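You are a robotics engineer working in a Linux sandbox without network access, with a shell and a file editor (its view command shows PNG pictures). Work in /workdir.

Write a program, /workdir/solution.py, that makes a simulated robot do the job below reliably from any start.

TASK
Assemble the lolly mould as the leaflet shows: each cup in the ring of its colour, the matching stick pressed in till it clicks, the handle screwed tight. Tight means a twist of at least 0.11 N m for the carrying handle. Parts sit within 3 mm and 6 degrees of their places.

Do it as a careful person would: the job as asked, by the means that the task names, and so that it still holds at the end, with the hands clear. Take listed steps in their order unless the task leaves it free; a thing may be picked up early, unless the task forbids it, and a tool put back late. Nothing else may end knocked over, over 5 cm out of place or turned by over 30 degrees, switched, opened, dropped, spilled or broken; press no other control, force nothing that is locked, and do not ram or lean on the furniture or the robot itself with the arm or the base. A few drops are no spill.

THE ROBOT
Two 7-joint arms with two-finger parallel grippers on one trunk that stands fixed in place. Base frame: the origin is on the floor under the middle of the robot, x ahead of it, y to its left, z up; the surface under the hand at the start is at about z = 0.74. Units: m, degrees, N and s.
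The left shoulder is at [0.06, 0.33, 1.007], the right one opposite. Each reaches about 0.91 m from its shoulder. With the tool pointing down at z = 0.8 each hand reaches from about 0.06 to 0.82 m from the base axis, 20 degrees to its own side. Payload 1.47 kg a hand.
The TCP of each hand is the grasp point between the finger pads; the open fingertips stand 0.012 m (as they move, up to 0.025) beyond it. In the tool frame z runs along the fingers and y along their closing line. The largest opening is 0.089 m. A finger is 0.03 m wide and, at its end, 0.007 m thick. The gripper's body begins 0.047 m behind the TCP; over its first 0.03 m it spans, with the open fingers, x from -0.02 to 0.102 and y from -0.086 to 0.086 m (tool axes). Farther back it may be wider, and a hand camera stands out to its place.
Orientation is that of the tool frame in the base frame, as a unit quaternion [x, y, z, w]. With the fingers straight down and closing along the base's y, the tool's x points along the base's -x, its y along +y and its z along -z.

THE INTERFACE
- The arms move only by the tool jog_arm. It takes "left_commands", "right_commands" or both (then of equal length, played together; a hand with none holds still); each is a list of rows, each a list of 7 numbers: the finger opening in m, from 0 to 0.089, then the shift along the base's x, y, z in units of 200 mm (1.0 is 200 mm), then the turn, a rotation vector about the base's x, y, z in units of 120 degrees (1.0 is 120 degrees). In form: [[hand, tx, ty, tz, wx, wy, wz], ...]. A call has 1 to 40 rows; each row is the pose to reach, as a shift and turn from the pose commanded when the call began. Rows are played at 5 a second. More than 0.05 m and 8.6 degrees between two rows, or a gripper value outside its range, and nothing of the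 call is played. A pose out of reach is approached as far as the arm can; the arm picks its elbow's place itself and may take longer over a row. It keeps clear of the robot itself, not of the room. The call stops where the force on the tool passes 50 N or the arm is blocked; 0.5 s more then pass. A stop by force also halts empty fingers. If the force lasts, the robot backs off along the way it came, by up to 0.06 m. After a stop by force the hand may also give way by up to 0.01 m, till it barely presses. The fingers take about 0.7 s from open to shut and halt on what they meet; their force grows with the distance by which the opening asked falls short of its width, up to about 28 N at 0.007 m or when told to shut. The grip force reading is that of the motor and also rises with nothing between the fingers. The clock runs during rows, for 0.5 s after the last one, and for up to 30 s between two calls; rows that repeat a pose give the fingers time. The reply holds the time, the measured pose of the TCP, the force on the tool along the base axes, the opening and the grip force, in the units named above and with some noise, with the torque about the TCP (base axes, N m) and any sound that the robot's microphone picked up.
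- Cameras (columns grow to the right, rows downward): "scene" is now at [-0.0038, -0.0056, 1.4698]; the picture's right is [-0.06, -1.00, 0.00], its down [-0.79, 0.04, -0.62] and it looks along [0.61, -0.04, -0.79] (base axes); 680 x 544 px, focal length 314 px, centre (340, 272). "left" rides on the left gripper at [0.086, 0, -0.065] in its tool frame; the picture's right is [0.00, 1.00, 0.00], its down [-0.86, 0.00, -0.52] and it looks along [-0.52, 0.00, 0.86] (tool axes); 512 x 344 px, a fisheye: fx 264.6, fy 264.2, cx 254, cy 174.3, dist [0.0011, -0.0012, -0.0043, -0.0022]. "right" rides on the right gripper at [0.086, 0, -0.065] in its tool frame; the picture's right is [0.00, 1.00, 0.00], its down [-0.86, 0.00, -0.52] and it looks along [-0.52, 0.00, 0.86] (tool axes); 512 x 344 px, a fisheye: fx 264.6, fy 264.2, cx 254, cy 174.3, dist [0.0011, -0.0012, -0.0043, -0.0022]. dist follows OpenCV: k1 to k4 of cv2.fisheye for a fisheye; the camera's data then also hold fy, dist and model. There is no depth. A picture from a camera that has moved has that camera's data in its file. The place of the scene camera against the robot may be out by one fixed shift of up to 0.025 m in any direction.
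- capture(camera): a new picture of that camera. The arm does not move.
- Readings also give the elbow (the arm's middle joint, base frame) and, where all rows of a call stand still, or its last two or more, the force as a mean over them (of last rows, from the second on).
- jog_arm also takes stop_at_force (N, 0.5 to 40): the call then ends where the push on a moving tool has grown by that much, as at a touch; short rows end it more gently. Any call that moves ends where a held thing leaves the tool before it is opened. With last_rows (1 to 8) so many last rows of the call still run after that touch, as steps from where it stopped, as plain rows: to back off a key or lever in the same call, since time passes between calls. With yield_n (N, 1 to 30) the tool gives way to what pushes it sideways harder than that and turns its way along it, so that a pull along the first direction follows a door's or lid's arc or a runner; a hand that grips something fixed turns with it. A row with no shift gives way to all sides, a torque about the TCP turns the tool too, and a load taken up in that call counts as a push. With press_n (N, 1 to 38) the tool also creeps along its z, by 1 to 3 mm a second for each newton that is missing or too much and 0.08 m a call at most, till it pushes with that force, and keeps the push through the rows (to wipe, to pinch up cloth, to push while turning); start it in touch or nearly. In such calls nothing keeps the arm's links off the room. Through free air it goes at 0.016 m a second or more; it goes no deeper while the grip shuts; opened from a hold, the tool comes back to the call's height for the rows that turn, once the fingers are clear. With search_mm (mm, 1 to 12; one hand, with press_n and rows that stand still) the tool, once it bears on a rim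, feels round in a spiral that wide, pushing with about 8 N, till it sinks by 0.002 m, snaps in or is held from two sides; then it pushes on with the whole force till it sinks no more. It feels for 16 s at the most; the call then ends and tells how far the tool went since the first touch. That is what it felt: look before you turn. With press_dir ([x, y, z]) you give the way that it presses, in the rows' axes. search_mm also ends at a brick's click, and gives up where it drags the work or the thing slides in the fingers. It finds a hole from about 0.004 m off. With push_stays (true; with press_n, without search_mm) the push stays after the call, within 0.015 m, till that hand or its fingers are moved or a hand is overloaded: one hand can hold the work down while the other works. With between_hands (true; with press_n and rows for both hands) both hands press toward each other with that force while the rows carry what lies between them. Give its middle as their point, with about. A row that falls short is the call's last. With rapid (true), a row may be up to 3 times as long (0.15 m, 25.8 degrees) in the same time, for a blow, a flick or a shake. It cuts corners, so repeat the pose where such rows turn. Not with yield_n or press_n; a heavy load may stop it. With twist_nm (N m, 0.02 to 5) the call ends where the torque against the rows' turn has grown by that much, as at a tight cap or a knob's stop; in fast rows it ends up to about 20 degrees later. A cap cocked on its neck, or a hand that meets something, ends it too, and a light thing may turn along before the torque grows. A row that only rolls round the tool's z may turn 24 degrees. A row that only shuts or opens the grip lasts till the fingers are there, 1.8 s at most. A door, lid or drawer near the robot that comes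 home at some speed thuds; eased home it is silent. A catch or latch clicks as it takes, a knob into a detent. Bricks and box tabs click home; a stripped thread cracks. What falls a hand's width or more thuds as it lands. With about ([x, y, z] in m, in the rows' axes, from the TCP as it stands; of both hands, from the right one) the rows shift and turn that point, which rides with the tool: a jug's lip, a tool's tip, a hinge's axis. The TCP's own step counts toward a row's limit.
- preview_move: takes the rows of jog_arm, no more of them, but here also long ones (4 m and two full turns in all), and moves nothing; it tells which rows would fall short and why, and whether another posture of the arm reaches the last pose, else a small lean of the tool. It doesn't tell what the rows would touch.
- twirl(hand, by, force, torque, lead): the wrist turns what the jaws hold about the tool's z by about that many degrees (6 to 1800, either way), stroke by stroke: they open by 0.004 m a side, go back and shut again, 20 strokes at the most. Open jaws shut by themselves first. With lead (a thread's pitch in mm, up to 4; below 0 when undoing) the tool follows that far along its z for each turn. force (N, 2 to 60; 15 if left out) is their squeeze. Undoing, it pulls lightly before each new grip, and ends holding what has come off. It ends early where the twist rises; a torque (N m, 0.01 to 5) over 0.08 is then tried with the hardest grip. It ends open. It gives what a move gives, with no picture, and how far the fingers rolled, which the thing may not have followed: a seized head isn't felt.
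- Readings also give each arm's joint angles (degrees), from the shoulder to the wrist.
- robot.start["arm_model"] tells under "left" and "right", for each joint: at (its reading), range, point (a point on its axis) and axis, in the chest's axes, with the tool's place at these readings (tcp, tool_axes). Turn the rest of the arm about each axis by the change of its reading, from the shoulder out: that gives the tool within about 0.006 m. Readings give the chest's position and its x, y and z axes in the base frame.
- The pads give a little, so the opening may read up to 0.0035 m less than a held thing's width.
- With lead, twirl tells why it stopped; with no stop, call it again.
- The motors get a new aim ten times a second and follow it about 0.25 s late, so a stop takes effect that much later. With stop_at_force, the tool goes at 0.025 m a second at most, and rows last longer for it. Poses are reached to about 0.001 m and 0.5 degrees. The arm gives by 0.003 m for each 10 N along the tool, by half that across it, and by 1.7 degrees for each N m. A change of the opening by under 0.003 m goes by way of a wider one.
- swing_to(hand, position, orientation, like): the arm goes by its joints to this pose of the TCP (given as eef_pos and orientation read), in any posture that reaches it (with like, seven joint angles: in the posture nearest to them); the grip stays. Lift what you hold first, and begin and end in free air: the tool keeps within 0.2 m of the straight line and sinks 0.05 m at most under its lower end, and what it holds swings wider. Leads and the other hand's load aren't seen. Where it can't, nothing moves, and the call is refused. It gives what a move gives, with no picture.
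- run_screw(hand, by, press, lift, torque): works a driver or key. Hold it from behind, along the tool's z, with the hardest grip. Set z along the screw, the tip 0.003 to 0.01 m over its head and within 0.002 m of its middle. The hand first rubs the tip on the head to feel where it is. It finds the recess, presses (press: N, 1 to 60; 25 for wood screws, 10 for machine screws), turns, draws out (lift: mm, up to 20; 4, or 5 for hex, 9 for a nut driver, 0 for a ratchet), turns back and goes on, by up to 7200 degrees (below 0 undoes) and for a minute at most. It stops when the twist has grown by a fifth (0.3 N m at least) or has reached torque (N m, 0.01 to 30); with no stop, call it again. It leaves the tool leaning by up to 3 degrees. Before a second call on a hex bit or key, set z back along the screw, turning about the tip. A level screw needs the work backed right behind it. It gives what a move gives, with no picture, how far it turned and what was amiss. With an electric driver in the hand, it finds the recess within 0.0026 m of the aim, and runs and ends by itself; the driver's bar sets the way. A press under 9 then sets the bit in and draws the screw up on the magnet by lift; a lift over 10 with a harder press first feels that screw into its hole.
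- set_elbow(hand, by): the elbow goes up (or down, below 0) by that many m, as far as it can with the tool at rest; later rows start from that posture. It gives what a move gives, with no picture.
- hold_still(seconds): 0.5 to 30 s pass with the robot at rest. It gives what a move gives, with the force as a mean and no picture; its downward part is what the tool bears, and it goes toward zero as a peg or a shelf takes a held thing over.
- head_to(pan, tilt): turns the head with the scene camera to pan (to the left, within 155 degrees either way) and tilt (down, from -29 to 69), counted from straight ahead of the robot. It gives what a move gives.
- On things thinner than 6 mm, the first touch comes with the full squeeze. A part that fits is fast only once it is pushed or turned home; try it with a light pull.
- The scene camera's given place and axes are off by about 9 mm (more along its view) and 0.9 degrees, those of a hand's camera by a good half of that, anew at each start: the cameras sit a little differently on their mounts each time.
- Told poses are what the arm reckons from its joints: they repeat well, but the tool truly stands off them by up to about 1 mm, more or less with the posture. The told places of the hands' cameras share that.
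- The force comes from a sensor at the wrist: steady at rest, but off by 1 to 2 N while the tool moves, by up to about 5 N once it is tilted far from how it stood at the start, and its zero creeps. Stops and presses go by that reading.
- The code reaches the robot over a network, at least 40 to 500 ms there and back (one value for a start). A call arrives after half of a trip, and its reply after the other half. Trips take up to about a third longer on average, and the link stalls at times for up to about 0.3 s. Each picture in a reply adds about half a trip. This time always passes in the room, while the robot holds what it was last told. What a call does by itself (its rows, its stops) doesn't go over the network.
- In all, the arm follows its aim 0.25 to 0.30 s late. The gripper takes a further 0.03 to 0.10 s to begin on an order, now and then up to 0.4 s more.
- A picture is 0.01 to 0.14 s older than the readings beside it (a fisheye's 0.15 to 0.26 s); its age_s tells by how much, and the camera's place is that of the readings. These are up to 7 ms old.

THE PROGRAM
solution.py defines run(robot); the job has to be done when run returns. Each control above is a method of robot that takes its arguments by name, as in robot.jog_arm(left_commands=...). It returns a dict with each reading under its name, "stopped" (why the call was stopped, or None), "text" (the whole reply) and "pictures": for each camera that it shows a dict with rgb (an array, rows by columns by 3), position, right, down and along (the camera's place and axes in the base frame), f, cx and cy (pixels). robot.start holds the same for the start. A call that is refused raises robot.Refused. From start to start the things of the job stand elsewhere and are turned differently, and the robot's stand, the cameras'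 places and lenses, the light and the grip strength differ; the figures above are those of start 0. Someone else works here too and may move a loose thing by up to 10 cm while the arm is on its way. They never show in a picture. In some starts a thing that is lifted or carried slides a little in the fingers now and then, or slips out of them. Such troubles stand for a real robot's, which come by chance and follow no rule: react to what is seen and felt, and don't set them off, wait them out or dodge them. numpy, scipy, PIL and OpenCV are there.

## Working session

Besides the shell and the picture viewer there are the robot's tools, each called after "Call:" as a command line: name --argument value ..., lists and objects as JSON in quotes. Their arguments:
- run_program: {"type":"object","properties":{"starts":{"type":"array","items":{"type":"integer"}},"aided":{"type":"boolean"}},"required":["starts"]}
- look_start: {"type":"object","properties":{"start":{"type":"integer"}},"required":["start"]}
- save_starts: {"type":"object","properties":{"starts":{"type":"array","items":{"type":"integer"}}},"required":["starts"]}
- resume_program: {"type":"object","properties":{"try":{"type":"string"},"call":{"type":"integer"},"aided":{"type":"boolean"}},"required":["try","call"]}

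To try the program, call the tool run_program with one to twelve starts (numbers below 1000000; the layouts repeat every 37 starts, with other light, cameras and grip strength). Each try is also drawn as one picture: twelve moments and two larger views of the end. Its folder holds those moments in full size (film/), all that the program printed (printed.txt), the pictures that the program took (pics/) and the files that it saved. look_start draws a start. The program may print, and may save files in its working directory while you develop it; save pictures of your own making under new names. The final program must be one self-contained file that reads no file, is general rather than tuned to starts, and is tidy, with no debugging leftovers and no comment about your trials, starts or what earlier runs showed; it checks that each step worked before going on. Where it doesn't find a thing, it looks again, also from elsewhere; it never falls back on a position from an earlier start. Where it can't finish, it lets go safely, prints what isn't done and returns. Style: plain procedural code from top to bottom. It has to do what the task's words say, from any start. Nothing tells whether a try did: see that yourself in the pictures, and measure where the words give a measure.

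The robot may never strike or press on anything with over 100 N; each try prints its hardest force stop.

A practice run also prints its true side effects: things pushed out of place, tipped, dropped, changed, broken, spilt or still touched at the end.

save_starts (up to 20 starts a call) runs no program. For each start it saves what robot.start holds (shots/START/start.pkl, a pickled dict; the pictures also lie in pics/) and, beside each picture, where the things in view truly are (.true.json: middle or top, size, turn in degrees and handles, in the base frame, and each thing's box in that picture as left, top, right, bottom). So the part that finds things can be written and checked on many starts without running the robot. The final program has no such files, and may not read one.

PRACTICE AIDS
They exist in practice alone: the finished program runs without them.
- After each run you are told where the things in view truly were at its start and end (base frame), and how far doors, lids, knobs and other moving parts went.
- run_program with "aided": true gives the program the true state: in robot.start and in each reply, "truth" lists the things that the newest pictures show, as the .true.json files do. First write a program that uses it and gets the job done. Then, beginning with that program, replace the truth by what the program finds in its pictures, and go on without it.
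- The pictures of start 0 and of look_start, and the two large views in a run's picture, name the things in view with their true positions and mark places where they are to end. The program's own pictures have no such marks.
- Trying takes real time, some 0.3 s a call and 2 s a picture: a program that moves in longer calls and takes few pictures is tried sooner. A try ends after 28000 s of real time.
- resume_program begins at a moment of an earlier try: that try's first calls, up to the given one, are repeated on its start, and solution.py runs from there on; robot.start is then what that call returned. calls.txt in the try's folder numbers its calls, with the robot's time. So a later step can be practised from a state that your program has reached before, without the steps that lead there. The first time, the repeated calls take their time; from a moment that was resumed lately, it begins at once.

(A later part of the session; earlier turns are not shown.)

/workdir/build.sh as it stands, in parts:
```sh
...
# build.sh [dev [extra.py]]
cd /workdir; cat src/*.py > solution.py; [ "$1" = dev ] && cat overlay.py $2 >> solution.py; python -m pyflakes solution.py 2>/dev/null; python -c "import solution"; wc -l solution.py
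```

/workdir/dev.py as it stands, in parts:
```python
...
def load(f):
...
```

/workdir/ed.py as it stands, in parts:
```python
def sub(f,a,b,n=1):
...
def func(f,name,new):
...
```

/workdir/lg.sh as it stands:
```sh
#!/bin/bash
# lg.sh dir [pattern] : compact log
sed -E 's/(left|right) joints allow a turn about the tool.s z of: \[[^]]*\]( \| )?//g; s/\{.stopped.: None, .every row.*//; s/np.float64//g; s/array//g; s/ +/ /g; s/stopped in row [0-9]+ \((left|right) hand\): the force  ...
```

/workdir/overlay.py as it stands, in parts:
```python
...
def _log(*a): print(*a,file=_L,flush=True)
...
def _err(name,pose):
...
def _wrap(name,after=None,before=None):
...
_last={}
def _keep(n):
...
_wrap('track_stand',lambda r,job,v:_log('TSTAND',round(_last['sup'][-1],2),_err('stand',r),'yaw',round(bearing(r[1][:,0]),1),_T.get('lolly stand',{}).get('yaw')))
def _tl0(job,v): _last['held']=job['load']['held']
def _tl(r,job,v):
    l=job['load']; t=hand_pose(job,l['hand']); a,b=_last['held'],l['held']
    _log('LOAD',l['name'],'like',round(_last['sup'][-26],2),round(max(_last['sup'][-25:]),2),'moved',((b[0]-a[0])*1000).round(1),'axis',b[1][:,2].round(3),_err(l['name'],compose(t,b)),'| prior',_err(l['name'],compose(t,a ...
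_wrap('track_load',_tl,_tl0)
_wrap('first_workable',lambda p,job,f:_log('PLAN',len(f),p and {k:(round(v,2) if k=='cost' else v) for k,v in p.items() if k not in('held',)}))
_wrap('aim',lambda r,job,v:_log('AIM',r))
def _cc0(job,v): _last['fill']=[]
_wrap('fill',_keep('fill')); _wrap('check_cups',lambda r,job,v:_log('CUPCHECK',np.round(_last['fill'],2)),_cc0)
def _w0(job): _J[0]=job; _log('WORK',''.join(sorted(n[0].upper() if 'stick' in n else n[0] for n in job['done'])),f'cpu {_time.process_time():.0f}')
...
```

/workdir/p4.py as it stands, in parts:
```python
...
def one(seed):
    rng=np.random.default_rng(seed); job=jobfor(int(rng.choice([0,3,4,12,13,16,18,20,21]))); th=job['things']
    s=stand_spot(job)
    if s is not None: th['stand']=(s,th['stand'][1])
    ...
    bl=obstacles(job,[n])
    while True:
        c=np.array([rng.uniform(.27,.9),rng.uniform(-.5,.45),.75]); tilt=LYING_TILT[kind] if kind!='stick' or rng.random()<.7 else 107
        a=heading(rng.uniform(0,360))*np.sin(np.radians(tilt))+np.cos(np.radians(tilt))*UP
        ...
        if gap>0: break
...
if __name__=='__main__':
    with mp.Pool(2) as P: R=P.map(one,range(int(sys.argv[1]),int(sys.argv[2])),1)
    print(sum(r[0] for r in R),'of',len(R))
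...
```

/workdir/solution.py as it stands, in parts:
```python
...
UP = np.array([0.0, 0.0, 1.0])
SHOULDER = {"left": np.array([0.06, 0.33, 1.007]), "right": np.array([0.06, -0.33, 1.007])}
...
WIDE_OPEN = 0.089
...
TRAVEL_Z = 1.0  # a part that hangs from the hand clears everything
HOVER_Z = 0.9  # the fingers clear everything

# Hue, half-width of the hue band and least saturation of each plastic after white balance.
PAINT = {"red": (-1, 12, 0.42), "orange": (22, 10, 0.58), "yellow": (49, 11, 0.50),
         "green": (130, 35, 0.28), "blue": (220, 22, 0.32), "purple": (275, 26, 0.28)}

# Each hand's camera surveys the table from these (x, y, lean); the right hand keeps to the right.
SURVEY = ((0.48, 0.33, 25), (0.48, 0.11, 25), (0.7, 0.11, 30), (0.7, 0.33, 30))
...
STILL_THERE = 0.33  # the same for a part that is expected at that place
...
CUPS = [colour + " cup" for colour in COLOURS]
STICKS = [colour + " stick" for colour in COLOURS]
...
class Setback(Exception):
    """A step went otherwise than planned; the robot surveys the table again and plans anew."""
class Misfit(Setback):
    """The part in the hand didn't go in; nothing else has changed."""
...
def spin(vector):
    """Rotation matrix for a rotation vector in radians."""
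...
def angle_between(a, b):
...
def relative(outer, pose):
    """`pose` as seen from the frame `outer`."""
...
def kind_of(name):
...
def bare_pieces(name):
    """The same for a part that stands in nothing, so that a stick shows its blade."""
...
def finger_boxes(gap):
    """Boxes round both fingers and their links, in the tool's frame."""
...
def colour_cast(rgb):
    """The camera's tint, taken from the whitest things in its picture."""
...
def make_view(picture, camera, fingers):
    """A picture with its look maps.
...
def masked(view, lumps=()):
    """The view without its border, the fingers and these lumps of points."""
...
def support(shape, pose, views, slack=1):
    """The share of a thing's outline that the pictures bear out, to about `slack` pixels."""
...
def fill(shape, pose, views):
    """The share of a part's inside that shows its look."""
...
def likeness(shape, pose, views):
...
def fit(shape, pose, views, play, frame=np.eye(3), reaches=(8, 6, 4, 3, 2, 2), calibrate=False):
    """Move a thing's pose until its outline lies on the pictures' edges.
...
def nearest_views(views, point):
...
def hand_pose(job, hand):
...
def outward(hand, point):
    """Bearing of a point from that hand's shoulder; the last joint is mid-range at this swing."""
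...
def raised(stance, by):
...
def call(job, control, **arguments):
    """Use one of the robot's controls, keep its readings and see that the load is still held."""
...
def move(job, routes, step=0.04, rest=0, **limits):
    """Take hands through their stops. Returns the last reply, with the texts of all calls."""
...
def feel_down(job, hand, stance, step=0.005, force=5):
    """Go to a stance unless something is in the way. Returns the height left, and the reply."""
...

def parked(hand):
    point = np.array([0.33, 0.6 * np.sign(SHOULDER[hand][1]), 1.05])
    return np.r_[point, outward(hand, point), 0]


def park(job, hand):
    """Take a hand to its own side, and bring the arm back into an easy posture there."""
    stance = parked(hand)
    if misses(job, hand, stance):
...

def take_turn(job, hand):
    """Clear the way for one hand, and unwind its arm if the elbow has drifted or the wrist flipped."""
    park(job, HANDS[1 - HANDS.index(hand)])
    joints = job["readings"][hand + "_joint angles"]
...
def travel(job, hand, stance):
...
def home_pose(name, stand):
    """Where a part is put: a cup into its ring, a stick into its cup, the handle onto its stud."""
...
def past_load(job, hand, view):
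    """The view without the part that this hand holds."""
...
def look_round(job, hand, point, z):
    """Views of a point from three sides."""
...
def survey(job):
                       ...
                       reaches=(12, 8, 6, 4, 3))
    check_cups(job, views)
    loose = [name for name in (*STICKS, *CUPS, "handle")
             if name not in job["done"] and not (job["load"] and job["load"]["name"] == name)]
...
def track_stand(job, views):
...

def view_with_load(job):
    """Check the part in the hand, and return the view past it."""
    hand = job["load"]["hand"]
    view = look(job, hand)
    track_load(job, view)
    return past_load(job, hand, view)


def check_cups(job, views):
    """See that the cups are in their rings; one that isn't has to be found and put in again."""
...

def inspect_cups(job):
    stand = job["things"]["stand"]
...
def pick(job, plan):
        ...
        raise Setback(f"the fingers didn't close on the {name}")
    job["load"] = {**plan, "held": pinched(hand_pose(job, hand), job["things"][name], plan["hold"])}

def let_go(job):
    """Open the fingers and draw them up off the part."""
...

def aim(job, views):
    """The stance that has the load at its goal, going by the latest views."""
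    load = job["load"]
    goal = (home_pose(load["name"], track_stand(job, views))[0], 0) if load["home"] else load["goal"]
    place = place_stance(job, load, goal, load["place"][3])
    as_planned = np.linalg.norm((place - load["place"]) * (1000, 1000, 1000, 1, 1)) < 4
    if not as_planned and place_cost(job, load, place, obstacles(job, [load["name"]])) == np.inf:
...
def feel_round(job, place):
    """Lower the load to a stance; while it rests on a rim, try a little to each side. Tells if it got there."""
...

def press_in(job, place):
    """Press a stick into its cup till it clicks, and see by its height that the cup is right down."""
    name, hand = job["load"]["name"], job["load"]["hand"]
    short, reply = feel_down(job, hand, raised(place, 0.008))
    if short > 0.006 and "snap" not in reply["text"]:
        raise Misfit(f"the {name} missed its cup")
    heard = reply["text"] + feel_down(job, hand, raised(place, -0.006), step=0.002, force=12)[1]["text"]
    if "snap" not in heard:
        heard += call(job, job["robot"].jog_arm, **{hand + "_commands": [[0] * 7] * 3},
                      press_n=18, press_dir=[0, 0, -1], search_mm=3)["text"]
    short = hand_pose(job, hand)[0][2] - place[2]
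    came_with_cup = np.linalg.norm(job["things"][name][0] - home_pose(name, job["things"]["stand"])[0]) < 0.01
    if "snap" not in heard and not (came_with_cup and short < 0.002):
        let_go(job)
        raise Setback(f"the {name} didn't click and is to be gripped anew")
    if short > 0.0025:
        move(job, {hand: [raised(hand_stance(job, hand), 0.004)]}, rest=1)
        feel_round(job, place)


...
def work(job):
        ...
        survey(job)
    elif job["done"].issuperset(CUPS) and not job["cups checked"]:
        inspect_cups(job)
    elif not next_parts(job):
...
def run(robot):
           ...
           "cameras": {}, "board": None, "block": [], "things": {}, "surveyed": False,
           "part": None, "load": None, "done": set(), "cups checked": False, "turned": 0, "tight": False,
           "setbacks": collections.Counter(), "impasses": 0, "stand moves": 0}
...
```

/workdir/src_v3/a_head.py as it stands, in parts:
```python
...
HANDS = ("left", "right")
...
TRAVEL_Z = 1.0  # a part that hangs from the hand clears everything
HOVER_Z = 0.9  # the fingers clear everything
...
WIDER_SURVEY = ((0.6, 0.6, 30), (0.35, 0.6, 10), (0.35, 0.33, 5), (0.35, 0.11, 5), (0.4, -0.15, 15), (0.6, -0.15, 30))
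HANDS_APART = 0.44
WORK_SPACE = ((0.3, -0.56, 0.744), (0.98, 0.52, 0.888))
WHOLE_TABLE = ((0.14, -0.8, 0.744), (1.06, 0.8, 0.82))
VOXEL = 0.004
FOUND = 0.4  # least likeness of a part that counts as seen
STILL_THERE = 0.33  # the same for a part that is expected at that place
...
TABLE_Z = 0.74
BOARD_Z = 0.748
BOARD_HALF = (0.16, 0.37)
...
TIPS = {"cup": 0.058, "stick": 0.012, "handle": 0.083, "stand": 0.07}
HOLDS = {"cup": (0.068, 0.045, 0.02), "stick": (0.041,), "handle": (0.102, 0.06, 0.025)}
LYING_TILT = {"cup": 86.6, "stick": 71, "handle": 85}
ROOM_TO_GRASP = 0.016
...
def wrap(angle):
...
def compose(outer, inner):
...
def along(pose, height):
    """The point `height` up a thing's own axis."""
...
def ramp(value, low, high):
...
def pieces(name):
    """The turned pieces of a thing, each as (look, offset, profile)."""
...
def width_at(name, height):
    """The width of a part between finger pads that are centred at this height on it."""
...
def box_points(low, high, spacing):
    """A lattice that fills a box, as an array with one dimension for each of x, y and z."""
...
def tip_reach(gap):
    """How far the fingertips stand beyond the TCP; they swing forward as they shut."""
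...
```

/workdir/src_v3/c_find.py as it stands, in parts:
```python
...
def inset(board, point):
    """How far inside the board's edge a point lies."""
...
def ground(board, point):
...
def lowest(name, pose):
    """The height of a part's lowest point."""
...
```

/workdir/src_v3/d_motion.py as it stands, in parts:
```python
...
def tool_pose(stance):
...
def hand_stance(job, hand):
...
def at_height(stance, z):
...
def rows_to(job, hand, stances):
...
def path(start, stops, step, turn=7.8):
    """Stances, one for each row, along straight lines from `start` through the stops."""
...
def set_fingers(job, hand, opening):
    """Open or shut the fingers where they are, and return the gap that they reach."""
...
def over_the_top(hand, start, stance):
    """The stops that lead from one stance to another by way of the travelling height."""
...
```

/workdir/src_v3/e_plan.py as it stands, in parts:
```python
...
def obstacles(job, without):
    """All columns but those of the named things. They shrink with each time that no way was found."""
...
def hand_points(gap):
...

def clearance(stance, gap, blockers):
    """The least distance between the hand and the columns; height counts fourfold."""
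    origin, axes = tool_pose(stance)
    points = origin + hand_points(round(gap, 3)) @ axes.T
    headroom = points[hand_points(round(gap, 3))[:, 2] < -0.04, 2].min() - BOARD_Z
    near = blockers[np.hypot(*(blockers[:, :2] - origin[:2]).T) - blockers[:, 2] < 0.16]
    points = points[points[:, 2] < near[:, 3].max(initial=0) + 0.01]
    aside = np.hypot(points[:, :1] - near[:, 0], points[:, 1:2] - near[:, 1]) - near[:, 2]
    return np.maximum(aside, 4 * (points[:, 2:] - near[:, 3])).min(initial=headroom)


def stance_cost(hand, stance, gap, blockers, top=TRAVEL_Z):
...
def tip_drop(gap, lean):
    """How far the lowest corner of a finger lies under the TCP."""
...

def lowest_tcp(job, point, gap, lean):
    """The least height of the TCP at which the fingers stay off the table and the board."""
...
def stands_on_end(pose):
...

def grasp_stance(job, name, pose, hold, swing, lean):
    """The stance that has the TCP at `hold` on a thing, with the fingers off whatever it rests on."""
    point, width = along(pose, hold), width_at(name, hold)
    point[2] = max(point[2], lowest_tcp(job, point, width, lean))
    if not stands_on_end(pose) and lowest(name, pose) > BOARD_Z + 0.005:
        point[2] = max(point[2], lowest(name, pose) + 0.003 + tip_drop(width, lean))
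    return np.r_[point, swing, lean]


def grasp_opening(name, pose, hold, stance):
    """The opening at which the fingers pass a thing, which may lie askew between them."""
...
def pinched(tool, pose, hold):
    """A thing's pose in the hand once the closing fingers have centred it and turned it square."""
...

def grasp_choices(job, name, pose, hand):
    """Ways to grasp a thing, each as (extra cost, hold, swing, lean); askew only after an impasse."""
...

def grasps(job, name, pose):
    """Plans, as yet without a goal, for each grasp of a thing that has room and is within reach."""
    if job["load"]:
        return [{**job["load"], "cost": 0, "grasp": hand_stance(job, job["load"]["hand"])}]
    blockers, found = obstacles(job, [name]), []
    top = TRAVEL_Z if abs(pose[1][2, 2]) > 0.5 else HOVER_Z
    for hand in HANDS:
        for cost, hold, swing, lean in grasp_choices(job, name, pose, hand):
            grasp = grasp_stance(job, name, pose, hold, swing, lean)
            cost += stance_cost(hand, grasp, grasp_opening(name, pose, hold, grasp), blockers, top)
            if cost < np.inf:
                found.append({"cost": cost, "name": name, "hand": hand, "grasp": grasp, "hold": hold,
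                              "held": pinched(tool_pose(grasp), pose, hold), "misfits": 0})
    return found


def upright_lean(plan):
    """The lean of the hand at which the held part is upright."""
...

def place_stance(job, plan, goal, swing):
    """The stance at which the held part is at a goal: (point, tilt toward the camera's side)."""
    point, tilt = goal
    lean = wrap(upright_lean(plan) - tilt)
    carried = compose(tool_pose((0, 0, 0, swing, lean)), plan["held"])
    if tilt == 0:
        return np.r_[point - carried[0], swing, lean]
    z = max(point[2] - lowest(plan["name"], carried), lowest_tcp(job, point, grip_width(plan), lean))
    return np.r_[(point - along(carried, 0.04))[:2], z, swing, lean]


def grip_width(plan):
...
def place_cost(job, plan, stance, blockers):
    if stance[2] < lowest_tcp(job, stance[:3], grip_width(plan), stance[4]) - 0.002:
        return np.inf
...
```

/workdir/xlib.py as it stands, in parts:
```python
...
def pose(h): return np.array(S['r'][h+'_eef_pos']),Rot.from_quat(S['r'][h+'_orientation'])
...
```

```bash
cd /workdir; cat > ch2.py <<'E'
from ed import *
# --- exact floor, pad cover, lying stick
sub('a','''HOLDS = {"cup": (0.068, 0.045, 0.02), "stick": (0.041,), "handle": (0.102, 0.06, 0.025)}
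LYING_TILT = {"cup": 86.6, "stick": 71, "handle": 85}''','''HOLDS = {"cup": (0.068, 0.045, 0.02), "stick": (0.044, 0.03), "handle": (0.102, 0.055, 0.025)}
LYING_TILT = {"cup": 86.6, "stick": 109, "handle": 85}''')
sub('a','''HANDS_APART = 0.44
''','''HANDS_APART = 0.44
# The stances in which the left hand shows its load to the right one, and looks at that one's load.
SHOWING = (0.45, 0.03, 1.02, 0, 0)
WATCHING = (0.45, 0.13, 1.08, 90, -25)
''')
func('c','inset','''def inset(board, points):
    """How far inside the board's edge points lie."""
    return (BOARD_HALF - abs((points - board[0]) @ board[1])[..., :2]).min(axis=-1)
''')
func('c','ground','''def ground(board, points):
    return TABLE_Z + (BOARD_Z - TABLE_Z) * (inset(board, points) > -0.004)
''')
func('e','clearance','''def clearance(stance, gap, blockers):
    """The least distance between the hand and the columns; height counts fourfold."""
    origin, axes = tool_pose(stance)
    points = origin + hand_points(round(gap, 3)) @ axes.T
    headroom = points[hand_points(round(gap, 3))[:, 2] < -0.04, 2].min() - BOARD_Z
    near = blockers[np.hypot(*(blockers[:, :2] - origin[:2]).T) - blockers[:, 2] < 0.16]
    points = points[points[:, 2] < near[:, 3].max(initial=0) + 0.01]
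    aside = np.hypot(points[:, :1] - near[:, 0], points[:, 1:2] - near[:, 1]) - near[:, 2]
    return np.maximum(aside, 4 * (points[:, 2:] - near[:, 3])).min(initial=headroom)
''')
func('e','lowest_tcp','''def lowest_tcp(job, stance, gap):
    """The least height of the TCP at which the fingers, open or shut, stay off the table and the board."""
    aside, tip = gap / 2 + ROOM_TO_GRASP, tip_reach(gap)
    origin, axes = tool_pose(stance)
    points = box_points((-0.015, -aside, tip - 0.015), (0.015, aside, tip), 0.008).reshape(-1, 3) @ axes.T
    return (ground(job["board"], origin + points) + 0.002 - points[:, 2]).max()
''')
func('e','grasp_stance','''def grasp_stance(job, name, pose, hold, swing, lean):
    """The stance that has the TCP at `hold` on a thing, with the fingers off whatever it rests on."""
    stance, width = np.r_[along(pose, hold), swing, lean], width_at(name, hold)
    stance[2] = max(stance[2], lowest_tcp(job, stance, width))
    if not stands_on_end(pose) and lowest(name, pose) > BOARD_Z + 0.005:
        stance[2] = max(stance[2], lowest(name, pose) + 0.003 + tip_drop(width, lean))
    return stance
''')
sub('e','''def grasp_choices(''','''def hold_cost(name, hold, held):
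    """The cost of a grip by how much of the part's axis lies between the pads, and nothing wider."""
    heights, width = hold + np.arange(-0.05, 0.05, 0.001), width_at(name, hold)
    radii = np.max([np.interp(heights, *np.transpose(profile[1:-1])[::-1], left=0, right=0)
                    for *_, profile in pieces(name)], axis=0)
    x, _, z = (held[0] + heights[:, None] * held[1][:, 2]).T
    between = (abs(x) < 0.014) & (z < tip_reach(width) - 0.001)
    covered = 0.001 * np.sum(between & (abs(2 * radii - width) < 0.005))
    if covered < 0.006 or (2 * radii[between] > width + 0.005).any():
        return np.inf
    return 3 * ramp(covered, 0.014, 0.006)


def grasp_choices(''')
func('e','grasps','''def grasps(job, name, pose):
    """Plans, as yet without a goal, for each grasp of a thing that has room and is within reach."""
    if job["load"]:
        return [{**job["load"], "cost": 0, "grasp": hand_stance(job, job["load"]["hand"])}]
    blockers, found = obstacles(job, [name]), []
    top = TRAVEL_Z if abs(pose[1][2, 2]) > 0.5 else HOVER_Z
    for hand in HANDS:
        for cost, hold, swing, lean in grasp_choices(job, name, pose, hand):
            grasp = grasp_stance(job, name, pose, hold, swing, lean)
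            held = pinched(tool_pose(grasp), pose, hold)
            cost += hold_cost(name, hold, held)
            cost += stance_cost(hand, grasp, grasp_opening(name, pose, hold, grasp), blockers, top)
            if cost < np.inf:
                found.append({"cost": cost, "name": name, "hand": hand, "grasp": grasp, "hold": hold,
                              "held": held, "misfits": 0})
    return found
''')
func('e','place_stance','''def place_stance(job, plan, goal, swing):
    """The stance at which the held part is at a goal: (point, tilt toward the camera's side)."""
    point, tilt = goal
    lean = wrap(upright_lean(plan) - tilt)
    carried = compose(tool_pose((0, 0, 0, swing, lean)), plan["held"])
    if tilt == 0:
        return np.r_[point - carried[0], swing, lean]
    stance = np.r_[(point - along(carried, 0.04))[:2], point[2] - lowest(plan["name"], carried), swing, lean]
    return at_height(stance, max(stance[2], lowest_tcp(job, stance, grip_width(plan))))
''')
sub('e','lowest_tcp(job, stance[:3], grip_width(plan), stance[4]) - 0.002','lowest_tcp(job, stance, grip_width(plan)) - 0.002')
E
python3 ch2.py; sed -i "s/tilt=LYING_TILT\[kind\] if kind!='stick' or rng.random()<.7 else 107/tilt=LYING_TILT[kind]/" p4.py; time python3 p1.py 0 7 9 12 18 19 23 | cut -c1-400
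```

```text
0: 6s
7: [drag [-6. -2.]] gcR7.3h68(-58,45>-74,-41)@[0.4 0.1] bcL7.9h68(43,40>15,-46)@[0.4  0.16] hhL3.9h102(32,30>119,-56) 20s
9: pcR7.3h68(-56,40>-29,-46)@[0.34 0.  ] 12s
12: ycR17.5h68(0,35>102,34)@[0.4 0.1] ycR7.3h68(-78,40>-29,-47)@[0.34 0.  ] 22s
18: [drag [-3. -2.]] gcL3.7h86(-30,36>-15,36) hhR22.1h25(31,35>106,36)@[0.46 0.1 ] 8s
19: bcR18.2h45(-24,35>104,34)@[0.4  0.12] bcR7.3h68(-78,45>-0,-42)@[ 0.4  -0.18] 22s
23: rcL7.4h68(59,35>44,-51)@[0.5  0.18] hhR3.7h102(-46,35>-104,-51) 12s
real	1m42.446s
user	1m42.281s
sys	0m0.278s
```

```bash
cd /workdir; sed -i 's/R=P.map(one,range(int(sys.argv\[1\]),int(sys.argv\[2\])),1)/R=P.map(one,range(int(sys.argv[1]),int(sys.argv[2]),int(os.environ.get("STEP",1))),1)/' p4.py; time STEP=3 python3 p4.py 1 60 v
```

```text
19 of 20
ok   1 stick at [0.29 0.22] axis -166/109 gap 418: R6H 0s
ok   4 stick at [0.61 0.36] axis 172/109 gap 234: L14l R5H 3s
ok   7 stick at [0.27 0.28] axis -73/109 gap 324: L4H 0s
ok   10 stick at [0.7 0.3] axis 153/109 gap 147: L14l R4H 3s
ok   13 stick at [ 0.66 -0.5 ] axis -32/109 gap 201: R15l R5H 3s
FAIL 16 stick at [ 0.78 -0.32] axis -110/109 gap 21: - - - - 4s
ok   19 stick at [0.76 0.01] axis 112/109 gap 17: - - L41l L5H 4s
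ok   22 stick at [0.81 0.3 ] axis 19/109 gap 36: L20l L4H 2s
ok   25 stick at [0.41 0.23] axis -30/109 gap 328: R16l L4H 5s
ok   28 stick at [0.82 0.4 ] axis -168/109 gap 11: L16l L4H 2s
ok   31 stick at [ 0.3  -0.33] axis -8/109 gap 143: R15l R4H 5s
ok   34 stick at [0.51 0.38] axis 33/109 gap 283: L15l L4H 4s
ok   37 stick at [ 0.89 -0.44] axis 66/109 gap 214: - R42l R5H 3s
ok   40 stick at [ 0.73 -0.39] axis 39/109 gap 78: R16l R4H 2s
ok   43 stick at [0.55 0.41] axis -39/109 gap 237: L7H 0s
ok   46 stick at [0.67 0.24] axis -176/109 gap 111: R4H 0s
ok   49 stick at [0.76 0.45] axis -177/109 gap 48: L14l R6H 2s
ok   52 stick at [ 0.52 -0.48] axis 88/109 gap 162: R4H 0s
ok   55 stick at [0.71 0.4 ] axis 24/109 gap 81: L16l L4H 2s
ok   58 stick at [0.62 0.4 ] axis -42/109 gap 169: L15l L4H 6s
Counter({('stick', 'lH'): 12, ('stick', 'H'): 5, ('stick', '----'): 1, ('stick', '--lH'): 1, ('stick', '-lH'): 1})
real	0m27.067s
user	0m49.450s
sys	0m0.064s
```

```bash
cd /workdir; cat > ch3.py <<'E'
from ed import *
func('f','look','''def finger_points(job, hand):
    """A hand's fingers as lumps of points."""
    origin, axes = hand_pose(job, hand)
    return [origin + box_points(*box, 0.005).reshape(-1, 3) @ axes.T
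            for box in finger_boxes(job["readings"][hand + "_finger_gap"])]


def look(job, hand):
    """A new view from a hand's camera."""
    picture = job["robot"].capture(camera=hand)["pictures"][hand]
    if hand not in job["cameras"]:
        job["cameras"][hand] = {"cast": colour_cast(picture["rgb"]), "error": np.zeros(6)}
    return make_view(picture, job["cameras"][hand], finger_points(job, hand))
''')
func('f','track_load','''def shifted_load(job, views):
    """How the held part sits in the hand if it seems to have slid or swung between the fingers, else None."""
    load = job["load"]
    shape, tool = bare_pieces(load["name"]), hand_pose(job, load["hand"])
    known, shifted = compose(tool, load["held"]), None
    same = fit(shape, known, views, (0.0007, 0.0005, 0.0007, 1, 0.7, 1), frame=tool[1], reaches=(5, 4, 3))
    best = support(shape, same, views, slack=2) + 0.1
    for turn in (0, -10, 10, -20, 20):
        swung = compose(tool, compose((np.zeros(3), spin(np.radians([0, turn, 0]))), load["held"]))
        for slide in (0, -0.006, 0.006, -0.012, 0.012):
            play = (0.003, 0.0007, 0.003, 1, 4 if turn else 0.5, 1)
            pose = fit(shape, (along(swung, slide), swung[1]), views, play, frame=tool[1], reaches=(8, 6, 4, 3, 3))
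            change = (1000 * np.linalg.norm(relative(pose, tool)[0] - relative(known, tool)[0])
                      + angle_between(pose[1][:, 2], known[1][:, 2]))
            merit = support(shape, pose, views, slack=2) - change / 100
            if merit > best:
                best, shifted = merit, relative(tool, pose)
    return shifted


def measure_load(job):
    """Show the load to the other hand's camera, which sees it from the side, and find how it sits now."""
    load = job["load"]
    hand, other = load["hand"], other_hand(load["hand"])
    take_turn(job, hand)
    travel(job, hand, own_side(hand, SHOWING))
    job["opening"][other] = WIDE_OPEN
    travel(job, other, own_side(other, WATCHING))
    from_side = masked(look(job, other), finger_points(job, hand))
    load["held"] = shifted_load(job, [look(job, hand), from_side]) or load["held"]
    load["measured"] = True
''')
func('f','view_with_load','''def view_with_load(job):
    """Check the part in the hand, and return the view past it."""
    load = job["load"]
    view = look(job, load["hand"])
    if not load["measured"] and shifted_load(job, [view]):
        raise Misfit(f"the {load['name']} may have slid in the fingers")
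    return past_load(job, load["hand"], view)
''')
func('f','check_cups','''def is_seated(job, name, views):
    """Whether a cup is in its ring, or a stick sits squarely on its cup."""
    shape, home = pieces(name), job["things"][name]
    views = nearest_views(views, along(home, 0.04))
    if kind_of(name) == "cup":
        return name.replace("cup", "stick") in job["done"] or fill(shape, home, views) > 0.55
    pose = fit(shape, home, views, (0.005, 0.005, 0.004, 6, 6, 10))
    return (likeness(shape, pose, views) > STILL_THERE and np.linalg.norm(pose[0] - home[0]) < 0.0045
            and angle_between(pose[1][:, 2], UP) < 6)


def check_parts(job, views):
    """See that the cups and sticks are at their places; one that isn't has to be found and put in again."""
    for name in (*STICKS, *CUPS):
        if name in job["done"] and not is_seated(job, name, views):
            print(f"The {name} isn't at its place.")
            job["done"].remove(name)
            job["surveyed"] = False
    job["checked"] = set(job["done"])
''')
func('f','inspect_cups','''def inspect_parts(job):
    stand = job["things"]["stand"]
    hand = min(HANDS, key=lambda hand: np.linalg.norm(SHOULDER[hand] - stand[0]))
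    views = look_round(job, hand, along(stand, 0.08), 0.95)
    track_stand(job, views)
    check_parts(job, views)
''')
sub('f','    check_cups(job, views)\n','    check_parts(job, views)\n')
sub('f','''    elif job["done"].issuperset(CUPS) and not job["cups checked"]:
        inspect_cups(job)''','''    elif job["done"] in ({*CUPS}, {*CUPS, *STICKS}) and job["done"] != job["checked"]:
        inspect_parts(job)''')
sub('f','"cups checked": False','"checked": set()')
sub('f','''    job["load"] = {**plan, "held": pinched(hand_pose(job, hand), job["things"][name], plan["hold"])}''',
'''    job["load"] = {**plan, "held": pinched(hand_pose(job, hand), job["things"][name], plan["hold"]), "measured": False}''')
func('f','aim','''def aim(job, views):
    """The stance that has the load at its goal, going by the latest views."""
    load = job["load"]
    goal = (home_pose(load["name"], track_stand(job, views))[0], 0) if load["home"] else load["goal"]
    return place_stance(job, load, goal, load["place"][3])
''')
sub('f','''    if job["load"]:
        names = [job["load"]["name"]]
''','''    if job["load"]:
        measure_load(job)
        names = [job["load"]["name"]]
''')
func('f','press_in','''def press_in(job, place):
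    """Press a stick into its cup till it clicks, and see by its height that the cup is right down."""
    name, hand = job["load"]["name"], job["load"]["hand"]
    came_with_cup = np.linalg.norm(job["things"][name][0] - home_pose(name, job["things"]["stand"])[0]) < 0.012
    short, reply = feel_down(job, hand, raised(place, 0.008))
    if short > 0.006 and "snap" not in reply["text"]:
        raise Misfit(f"the {name} missed its cup")
    heard = reply["text"] + feel_down(job, hand, raised(place, -0.006), step=0.002, force=12)[1]["text"]
    if "snap" not in heard and not came_with_cup:
        heard += call(job, job["robot"].jog_arm, **{hand + "_commands": [[0] * 7] * 3},
                      press_n=18, press_dir=[0, 0, -1], search_mm=3)["text"]
    down = hand_pose(job, hand)[0][2] - place[2] < 0.0025
    if not down and ("snap" in heard or came_with_cup):
        move(job, {hand: [raised(hand_stance(job, hand), 0.004)]}, rest=1)
        down = feel_round(job, place)
    if "snap" not in heard and not (came_with_cup and down):
        let_go(job)
        raise Setback(f"the {name} didn't click and is to be gripped anew")
''')
sub('d','''def parked(hand):
    point = np.array([0.33, 0.6 * np.sign(SHOULDER[hand][1]), 1.05])
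    return np.r_[point, outward(hand, point), 0]


''','''def other_hand(hand):
    return HANDS[1 - HANDS.index(hand)]


def own_side(hand, stance):
    """A stance of the left hand, or its mirror image for the right hand."""
    side = np.sign(SHOULDER[hand][1])
    return np.array(stance) * (1, side, 1, side, 1)


''')
sub('d','stance = parked(hand)','stance = own_side(hand, PARKED)')
sub('d','park(job, HANDS[1 - HANDS.index(hand)])','park(job, other_hand(hand))')
sub('a','''# The stances in which the left hand shows its load to the right one, and looks at that one's load.
SHOWING = (0.45, 0.03, 1.02, 0, 0)
WATCHING = (0.45, 0.13, 1.08, 90, -25)
''','')
sub('a','''HOVER_Z = 0.9  # the fingers clear everything
''','''HOVER_Z = 0.9  # the fingers clear everything

# Stances of the left hand: out of the way, showing its load to the right hand, and watching that one's.
PARKED = (0.33, 0.6, 1.05, 45, 0)
SHOWING = (0.45, 0.03, 1.02, 0, 0)
WATCHING = (0.45, 0.13, 1.08, 90, -25)
''')
# overlay
s=open('overlay.py').read()
i=s.index('def _tl0'); j=s.index("_wrap('first_workable'")
s=s[:i]+'''def _tl(r,job,v):
    l=job['load']; t=hand_pose(job,l['hand']); a=l['held']
    _log('LOAD',len(v),l['name'],'like',round(_last['sup'][-26],2),round(max(_last['sup'][-25:]),2),'prior',_err(l['name'],compose(t,a)),*(['| SHIFT',((r[0]-a[0])*1000).round(1),_err(l['name'],compose(t,r))] if r else []))
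_wrap('shifted_load',_tl)
'''+s[j:]
i=s.index('def _cc0'); j=s.index('def _w0')
s=s[:i]+'''_wrap('fill',_keep('fill')); _wrap('fit',_keep('fit'))
def _st(r,job,n,v):
    if 'stick' in n: p=_last['fit'][-1]; _log('SEATED',n,r,round(_last['like'][-1],2),((p[0]-job['things'][n][0])*1000).round(1),_err(n,p))
    elif n.replace('cup','stick') not in job['done']: _log('SEATED',n,r,round(_last['fill'][-1],2))
_wrap('is_seated',_st)
'''+s[j:]
open('overlay.py','w').write(s)
E
python3 ch3.py; cat > x.py <<'E'
_put=put
def put(job):
    hand=job['load']['hand']; start=hand_stance(job,hand)
    if start[2]<HOVER_Z: move(job,{hand:[raised(start,0.06)]},step=0.015)
    measure_load(job); take_turn(job,hand)
    _put(job)
MOST_STEPS=3
E
./build.sh dev x.py; python3 -m pyflakes solution.py 2>&1 | head; cat build.sh
```

```text
1762 solution.py
python3.13: No module named pyflakes
#!/bin/bash
# build.sh [dev [extra.py]]
cd /workdir; cat src/*.py > solution.py; [ "$1" = dev ] && cat overlay.py $2 >> solution.py; python -m pyflakes solution.py 2>/dev/null; python -c "import solution"; wc -l solution.py
```

Call:
run_program --starts '[0]' --aided true

```text
start 0: the program ran to its end; ended at 200 s after 80 calls; force stops 0; side effects: none; picture: runs/013_start0/film.png
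truly, at the start (base frame, m): lolly stand middle [0.637, -0.02, 0.787], turned -100.0 degrees; red lolly cup middle [0.486, 0.247, 0.789], turned -132.0 degrees; orange lolly cup middle [0.427, 0.001, 0.78], turned -90.0 degrees; yellow lolly cup middle [0.8, -0.044, 0.788], turned 45.0 degrees; green lolly cup middle [0.773, 0.293, 0.789], turned 101.0 degrees; blue lolly cup middle [0.592, 0.134, 0.788], turned -69.0 degrees; purple lolly cup middle [0.769, 0.184, 0.789], turned 110.0 degrees; red lolly stick middle [0.671, -0.223, 0.81], turned -90.0 degrees; orange lolly stick middle [0.551, -0.287, 0.81], turned -90.0 degrees; yellow lolly stick middle [0.551, -0.223, 0.81], turned -90.0 degrees; green lolly stick middle [0.611, -0.287, 0.81], turned -90.0 degrees; blue lolly stick middle [0.611, -0.223, 0.81], turned -90.0 degrees; purple lolly stick middle [0.671, -0.287, 0.81], turned -90.0 degrees; carrying handle middle [0.459, -0.133, 0.794], turned -175.0 degrees; drying block middle [0.636, -0.255, 0.779], turned -90.0 degrees; white backdrop board middle [0.641, -0.03, 0.744], turned -90.0 degrees
truly, at the end (base frame, m): lolly stand middle [0.637, -0.02, 0.787], turned -100.0 degrees; red lolly cup middle [0.648, 0.039, 0.797], turned -102.0 degrees; orange lolly cup middle [0.427, 0.001, 0.78], turned -90.0 degrees; yellow lolly cup middle [0.8, -0.044, 0.788], turned 45.0 degrees; green lolly cup middle [0.773, 0.293, 0.789], turned 101.0 degrees; blue lolly cup middle [0.582, -0.04, 0.797], turned -68.0 degrees; purple lolly cup middle [0.769, 0.184, 0.789], turned 110.0 degrees; red lolly stick middle [0.671, -0.223, 0.81], turned -90.0 degrees; orange lolly stick middle [0.551, -0.287, 0.81], turned -90.0 degrees; yellow lolly stick middle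 [0.551, -0.223, 0.81], turned -90.0 degrees; green lolly stick middle [0.611, -0.287, 0.81], turned -90.0 degrees; blue lolly stick middle [0.611, -0.223, 0.81], turned -90.0 degrees; purple lolly stick middle [0.671, -0.287, 0.81], turned -90.0 degrees; carrying handle middle [0.459, -0.133, 0.794], turned -175.0 degrees; tea towel middle [0.583, 0.446, 0.76], its own corners [[0.703, 0.467, 0.741], [0.576, 0.521, 0.741], [0.515, 0.379, 0.741], [0.544, 0.336, 0.74]], 22% lying open
Not done: orange cup, yellow cup, green cup, purple cup, red stick, orange stick, yellow stick, green stick, blue stick, purple stick, handle
```

```bash
cd /workdir
./lg.sh runs/013_start0 '.' 230 | awk '/^PLAN/{p=1} p{print}' | head -50; ls runs/013_start0/pics/*.png | tail -14
```

```text
PLAN 1320 {'cost': (0.04), 'name': 'blue cup', 'hand': 'left', 'grasp': ([ 0.5909, 0.1335, 0.8302, -20.3088, 0. ]), 'hold': (0.08230755011966567), 'misfits': 0, 'place': ([ 0.5793, -0.0406, 0.8383, -20.5107, 0.0431]), 
 #38 t114 l n20 p[0.5909, 0.1332, 0.8996] F[0.1, -0.3, -0.2] T0.01 g0.0508 e1.26 j[12, 22, 10, 100, -5, 58, 3] 
 #39 pic 15 left
TRACK blue cup 0.74 [0.5904 0.1335 0.7878] tilt 0.0 ERR [-1.6 -0.5 -0.2] ttilt 0
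 #40 t116 l n2 p[0.5906, 0.1336, 0.8712] F[0.3, -0.2, 0.2] T0.03 g0.0508 e1.25 j[12, 24, 10, 102, -5, 55, 3] 
 #41 t119 l n10 sf5 p[0.59, 0.1334, 0.8287] F[0.1, -0.4, 0.2] T0.01 g0.0508 e1.24 j[12, 28, 10, 104, -6, 48, 4] 
 #42 t121 l n2 p[0.59, 0.1334, 0.829] F[0.2, -0.3, 0.3] T0.01 g0.0352 e1.24 j[12, 27, 10, 104, -6, 48, 4] 
 #43 t122 l n4 p[0.5897, 0.133, 0.8882] F[0.4, -0.7, 0.1] T0.01 g0.0348 e1.26 j[12, 22, 10, 101, -4, 57, 3] 
 #44 t125 l n11 p[0.4498, 0.0307, 1.0209] F[0.2, -0.5, -0.1] T0.0 g0.0348 e1.30 j[22, 3, 16, 105, -1, 73, 38] 
 #45 t130 r n16 p[0.4496, -0.1305, 1.0803] F[-0.6, 0.4, 0.3] T-0.03 g0.0888 e1.27 j[-60, -33, 56, 115, 52, 91, 78] 
 #46 pic 16 right
 #47 pic 17 left
LOAD 2 blue cup like 0.55 0.53 prior [0.4499 0.0306 0.9796] tilt 0.5 ERR [-1.1 -0.4 -1.4] ttilt 1
 #48 t136 r n13 p[0.3308, -0.5993, 1.0498] F[-0.1, 0.0, -0.2] T0.02 g0.0888 e1.30 j[-68, -20, 19, 122, 7, 77, -6] 
 #49 t138 l n7 p[0.5795, -0.0411, 1.0] F[0.0, -0.5, -0.1] T0.01 g0.0348 e1.21 j[25, 36, 17, 63, -10, 82, 20] 
 #50 pic 18 left
TSTAND 0.74 [ 0.6357 -0.0202 0.7865] tilt 0.0 ERR [-1.3 -0.2 -0.5] ttilt 0 yaw 79.8 -100.0
AIM [ 0.579 -0.0404 0.8372 -20.5107 0.2457]
 #51 t141 l n7 p[0.5786, -0.04, 0.9039] F[-0.1, -0.4, -0.1] T0.0 g0.0348 e1.21 j[24, 37, 16, 77, -10, 67, 21] 
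 #52 pic 19 left
TSTAND 0.73 [ 0.6356 -0.0201 0.7866] tilt 0.1 ERR [-1.4 -0.1 -0.4] ttilt 0 yaw 79.8 -100.0
AIM [ 0.5789 -0.0403 0.8372 -20.5107 0.2457]
 #53 t143 l n2 p[0.5786, -0.0401, 0.904] F[0.0, -0.4, -0.3] T0.0 g0.0348 e1.21 j[24, 37, 16, 77, -10, 67, 21] 
 #54 t146 l n13 sf5 p[0.579, -0.0405, 0.8459] F[0.5, -0.8, -0.1] T0.01 g0.0348 e1.20 j[24, 40, 15, 81, -11, 60, 22] 
 #55 t149 l n10 sf3 p[0.5798, -0.0407, 0.8372] F[0.0, -0.5, 0.6] T0.01 g0.0348 e1.19 j[25, 41, 15, 81, -12, 59, 22] FSTOP
 #56 t150 l n2 p[0.5798, -0.0406, 0.8372] F[0.1, -0.6, 0.0] T0.01 g0.0448 e1.19 j[25, 41, 15, 81, -12, 59, 22] 
 #57 t152 l n4 p[0.5794, -0.0411, 0.8867] F[0.5, -0.7, 0.0] T0.0 g0.0448 e1.21 j[25, 38, 16, 78, -11, 65, 21] 
WORK b cpu 39
 #58 preview ['left_commands'] every row is in reach
 #59 preview ['left_commands'] every row is in reach
PLAN 955 {'cost': (0.46), 'name': 'red cup', 'hand': 'left', 'grasp': ([ 0.4844, 0.2466, 0.8329, -71.1092, 12. ]), 'hold': (0.08489504719153411), 'misfits': 0, 'place': ([ 0.6462, 0.039 , 0.841 , -41.4041, 12.0145]), 
 #60 t157 l n17 p[0.4842, 0.2472, 0.9003] F[0.2, -0.4, 0.1] T0.0 g0.0516 e1.30 j[1, -5, 6, 136, 16, 45, -76] 
 #61 pic 20 left
TRACK red cup 0.66 [0.4842 0.247 0.788 ] tilt 0.0 ERR [-1.8 -0. -1. ] ttilt 0
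 #62 t159 l n2 p[0.4841, 0.2466, 0.8723] F[0.0, -0.5, 0.0] T0.02 g0.0516 e1.30 j[1, -2, 6, 138, 18, 40, -77] 
 #63 t162 l n9 sf5 p[0.4846, 0.2468, 0.8333] F[0.5, -0.8, -0.1] T0.0 g0.0516 e1.30 j[2, 3, 6, 140, 18, 34, -79] 
 #64 t163 l n2 p[0.4848, 0.247, 0.8334] F[0.4, -0.2, 0.1] T0.0 g0.036 e1.30 j[2, 3, 6, 140, 18, 34, -79] 
 #65 t165 l n4 p[0.4843, 0.2471, 0.8932] F[0.2, -0.5, -0.2] T0.01 g0.036 e1.30 j[1, -4, 6, 137, 16, 44, -76] 
 #66 t169 l n16 p[0.4499, 0.0303, 1.0201] F[0.3, -0.3, -0.3] T0.01 g0.036 e1.30 j[8, 3, 30, 105, -2, 72, 39] 
 #67 t174 r n16 p[0.4498, -0.1309, 1.0803] F[-0.5, 0.0, 0.1] T-0.02 g0.0888 e1.27 j[-58, -32, 55, 115, 51, 90, 79] 
 #68 pic 21 right
 #69 pic 22 left
LOAD 2 red cup like 0.64 0.63 prior [0.4411 0.0301 0.9756] tilt 11.2 ERR [-0.9 -0.9 -0.4] ttilt 11
 #70 t178 r n13 p[0.3295, -0.6, 1.049] F[-0.4, 0.5, -0.5] T0.02 g0.0888 e1.30 j[-66, -20, 18, 123, 6, 77, -6] 
 #71 t181 l n9 p[0.6465, 0.0398, 1.0001] F[0.4, -0.6, 0.0] T0.01 g0.036 e1.24 j[2, 30, 32, 78, -15, 64, -7] 
 #72 pic 23 left
TSTAND 0.7 [ 0.6359 -0.0205 0.7866] tilt 0.1 ERR [-1.1 -0.5 -0.4] ttilt 0 yaw 79.8 -100.0
AIM [ 0.6467 0.0384 0.8415 -41.4041 11.5751]
 #73 t184 l n7 p[0.6461, 0.0381, 0.9086] F[0.2, -0.3, -0.3] T0.01 g0.036 e1.22 j[2, 34, 30, 88, -17, 51, -6] 
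 #74 pic 24 left
runs/013_start0/pics/032_left.png
runs/013_start0/pics/038_right.png
runs/013_start0/pics/040_right.png
runs/013_start0/pics/043_right.png
runs/013_start0/pics/051_left.png
runs/013_start0/pics/060_right.png
runs/013_start0/pics/061_left.png
runs/013_start0/pics/065_left.png
runs/013_start0/pics/067_left.png
runs/013_start0/pics/078_left.png
runs/013_start0/pics/086_right.png
runs/013_start0/pics/087_left.png
runs/013_start0/pics/091_left.png
runs/013_start0/pics/093_left.png
```

```bash
cd /workdir; python3 mont.py v/a.png 1.3 2 runs/013_start0/pics/060_right.png runs/013_start0/pics/061_left.png runs/013_start0/pics/086_right.png runs/013_start0/pics/087_left.png
```

```text
(no output)
```

View /workdir/v/a.png

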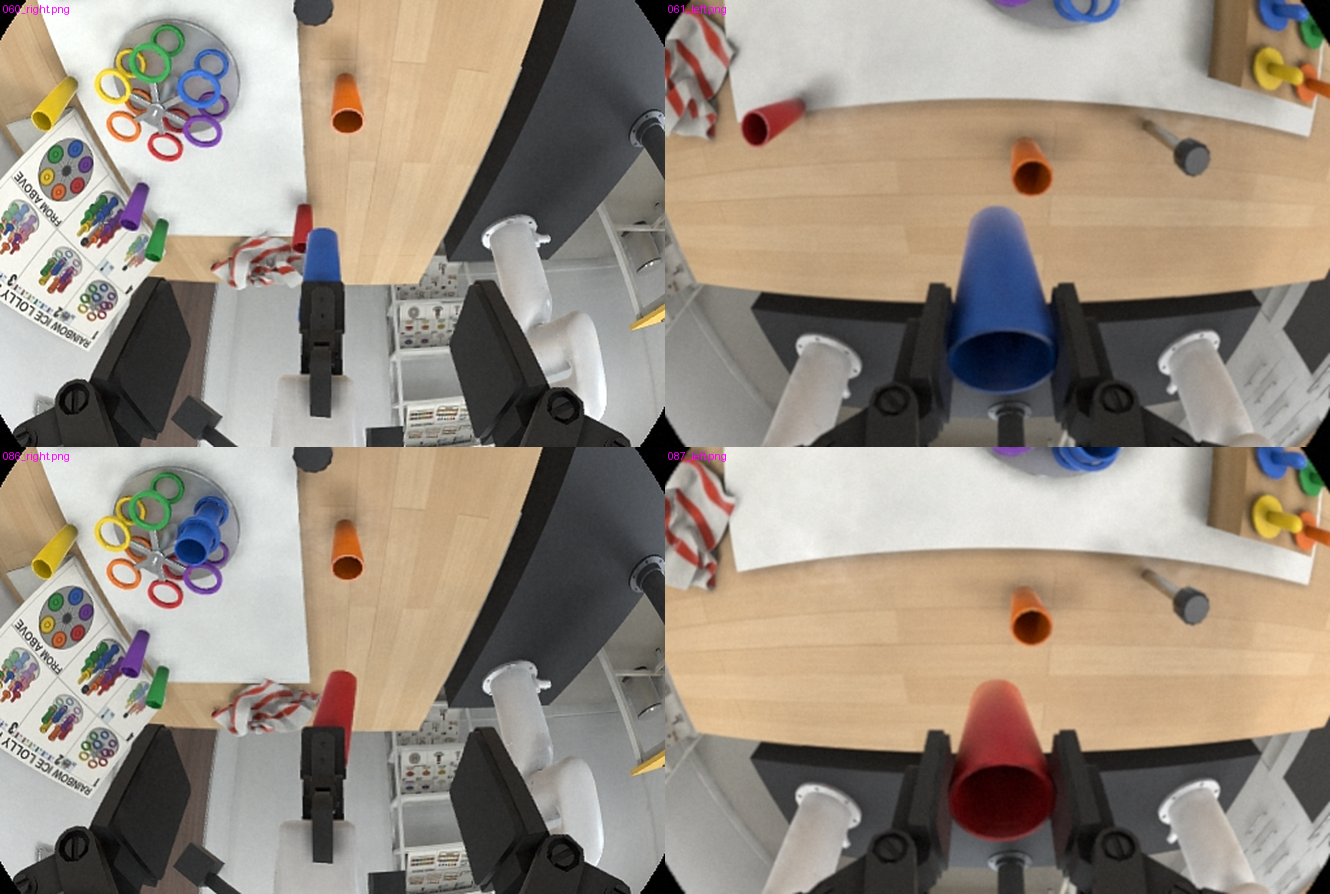

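```bash
cd /workdir; for d in runs/011_* runs/012_*; do ./lg.sh $d '.' 130 | grep -B3 "SETBACK.*slipped" | sed -E 's/T-?[0-9.]+ //; s/e1.*//' | sed "s|^|${d#runs/} |"; done
```

```text
011_start1  #310 t733 r n9 sf5 p[0.7143, -0.2542, 0.8507] F[-0.4, 0.2, 0.4] g0.0316 
011_start1  #311 t735 r n2 p[0.7143, -0.2541, 0.851] F[-0.1, 0.5, 0.7] g0.0152 
011_start1  #312 t736 r n4 p[0.7148, -0.2545, 0.9112] F[0.0, 0.6, 0.6] g0.0 
011_start1 SETBACK the purple stick slipped out of the fingers last like 0.890404122560285 sup 0.890404122560285
011_start19  #275 t549 r n9 sf5 p[0.5491, -0.2886, 0.8497] F[0.3, 0.1, 0.6] g0.0317 
011_start19  #276 t550 r n2 p[0.5491, -0.2886, 0.8497] F[0.3, 0.0, 0.6] g0.0151 
011_start19  #277 t552 r n4 p[0.5492, -0.2882, 0.9098] F[0.5, 0.1, 0.3] g0.0 
011_start19 SETBACK the orange stick slipped out of the fingers last like 0.5511518200608129 sup 0.5511518200608129
011_start23  #39 t116 l n2 p[0.4348, 0.0871, 0.823] F[-0.3, -0.5, -0.4] g0.0353 
011_start23  #40 t118 l n4 p[0.4338, 0.0877, 0.8825] F[-0.2, -0.4, -0.6] g0.0353 
011_start23  #41 t121 l n11 p[0.5803, -0.0269, 1.0] F[-0.1, -0.5, -0.2] g0.0 
011_start23 SETBACK the blue cup slipped out of the fingers last like 0.7469742808934825 sup 0.7469742808934825
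011_start23 --
011_start23  #144 t365 r n2 p[0.3951, -0.0231, 0.7708] F[0.3, 0.1, 0.0] g0.0357 
011_start23  #145 t366 r n4 p[0.3956, -0.0239, 0.8309] F[0.1, -0.2, 0.4] g0.0357 
011_start23  #146 t369 r n20 p[0.3957, -0.0274, 0.9999] F[0.3, -1.0, -0.9] g0.0 
011_start23 SETBACK the red cup slipped out of the fingers last like 0.8193082470247792 sup 0.8193082470247792
011_start23 --
011_start23 PLAN 3 {'cost': (15.35), 'name': 'blue cup', 'hand': 'left', 'grasp': ([ 0.3887, -0.1052, 0.9995, 22.969 , 51.0693]), 'hold': 0.06
011_start23  #221 t557 l n15 p[0.3807, -0.1076, 1.0007] F[-0.9, -0.2, -0.2] g0.0353 
011_start23  #222 t560 l n15 p[0.3752, -0.112, 0.9998] F[-1.6, -0.5, 0.1] g0.0 
011_start23 SETBACK the blue cup slipped out of the fingers last like 0.9232256738841533 sup 0.8412698412698413
012_start15  #57 t146 r n10 sf5 p[0.5215, -0.1602, 0.8294] F[0.0, -0.3, -0.3] g0.0508 
012_start15  #58 t148 r n2 p[0.5214, -0.1602, 0.8295] F[0.1, -0.4, 0.0] g0.0348 
012_start15  #59 t149 r n4 p[0.5213, -0.1598, 0.8894] F[0.1, -0.6, -0.3] g0.0 
012_start15 SETBACK the blue cup slipped out of the fingers last like 0.7700440570274688 sup 0.7700440570274688
012_start15 --
012_start15  #228 t471 r n2 p[0.558, 0.0596, 0.8339] F[0.0, -0.6, 0.2] g0.0357 
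012_start15  #229 t472 r n4 p[0.5578, 0.0598, 0.894] F[-0.1, -0.4, -1.2] g0.0357 
012_start15  #230 t475 r n12 p[0.701, -0.0743, 0.9985] F[-0.4, -1.1, -0.7] g0.0 
012_start15 SETBACK the orange cup slipped out of the fingers last like 0.5543878354234578 sup 0.5543878354234578
012_start23  #110 t233 l n9 sf5 p[0.6808, 0.1798, 0.8344] F[-0.9, -0.2, -0.2] g0.0515 
012_start23  #111 t235 l n2 p[0.6808, 0.1799, 0.8344] F[-0.7, -0.2, 0.0] g0.0353 
012_start23  #112 t237 l n4 p[0.6806, 0.1799, 0.895] F[-0.7, -0.1, -0.2] g0.0 
012_start23 SETBACK the yellow cup slipped out of the fingers last like 0.6658030902942889 sup 0.6658030902942889
```

```bash
cd /workdir; python3 - <<'E'
from ed import *
sub('a','SHOWING = (0.45,','SHOWING = (0.39,'); sub('a','WATCHING = (0.45,','WATCHING = (0.39,')
E
cat > x.py <<'E'
import os
_S=int(os.getcwd().split('start')[-1]) if 'start' in os.getcwd() else 0
_rng=np.random.default_rng(_S+1000)
_drops=[STICKS[_rng.integers(6)]]+[CUPS[_rng.integers(6)]]*(_S%2)+['handle']*(_S%2==0)
_put=put
def put(job):
    load=job['load']; hand=load['hand']; start=hand_stance(job,hand)
    if start[2]<HOVER_Z: move(job,{hand:[raised(start,0.06)]},step=0.015)
    if load['name'] in _drops:
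        _drops.remove(load['name']); start=hand_stance(job,hand)
        way=path(start,over_the_top(hand,start,at_height(load['place'],TRAVEL_Z)),0.04)[:36]
        rows=rows_to(job,hand,way); k=_rng.integers(len(rows))
        for r in rows[k:]: r[0]=grip_width(load)+0.012
        _log('DROP',load['name'],way[k])
        call(job,job['robot'].jog_arm,**{hand+'_commands':rows}); set_fingers(job,hand,0)
    if not load['measured']: measure_load(job); take_turn(job,hand)
    _put(job)
E
./build.sh dev x.py
```

```text
1772 solution.py
```

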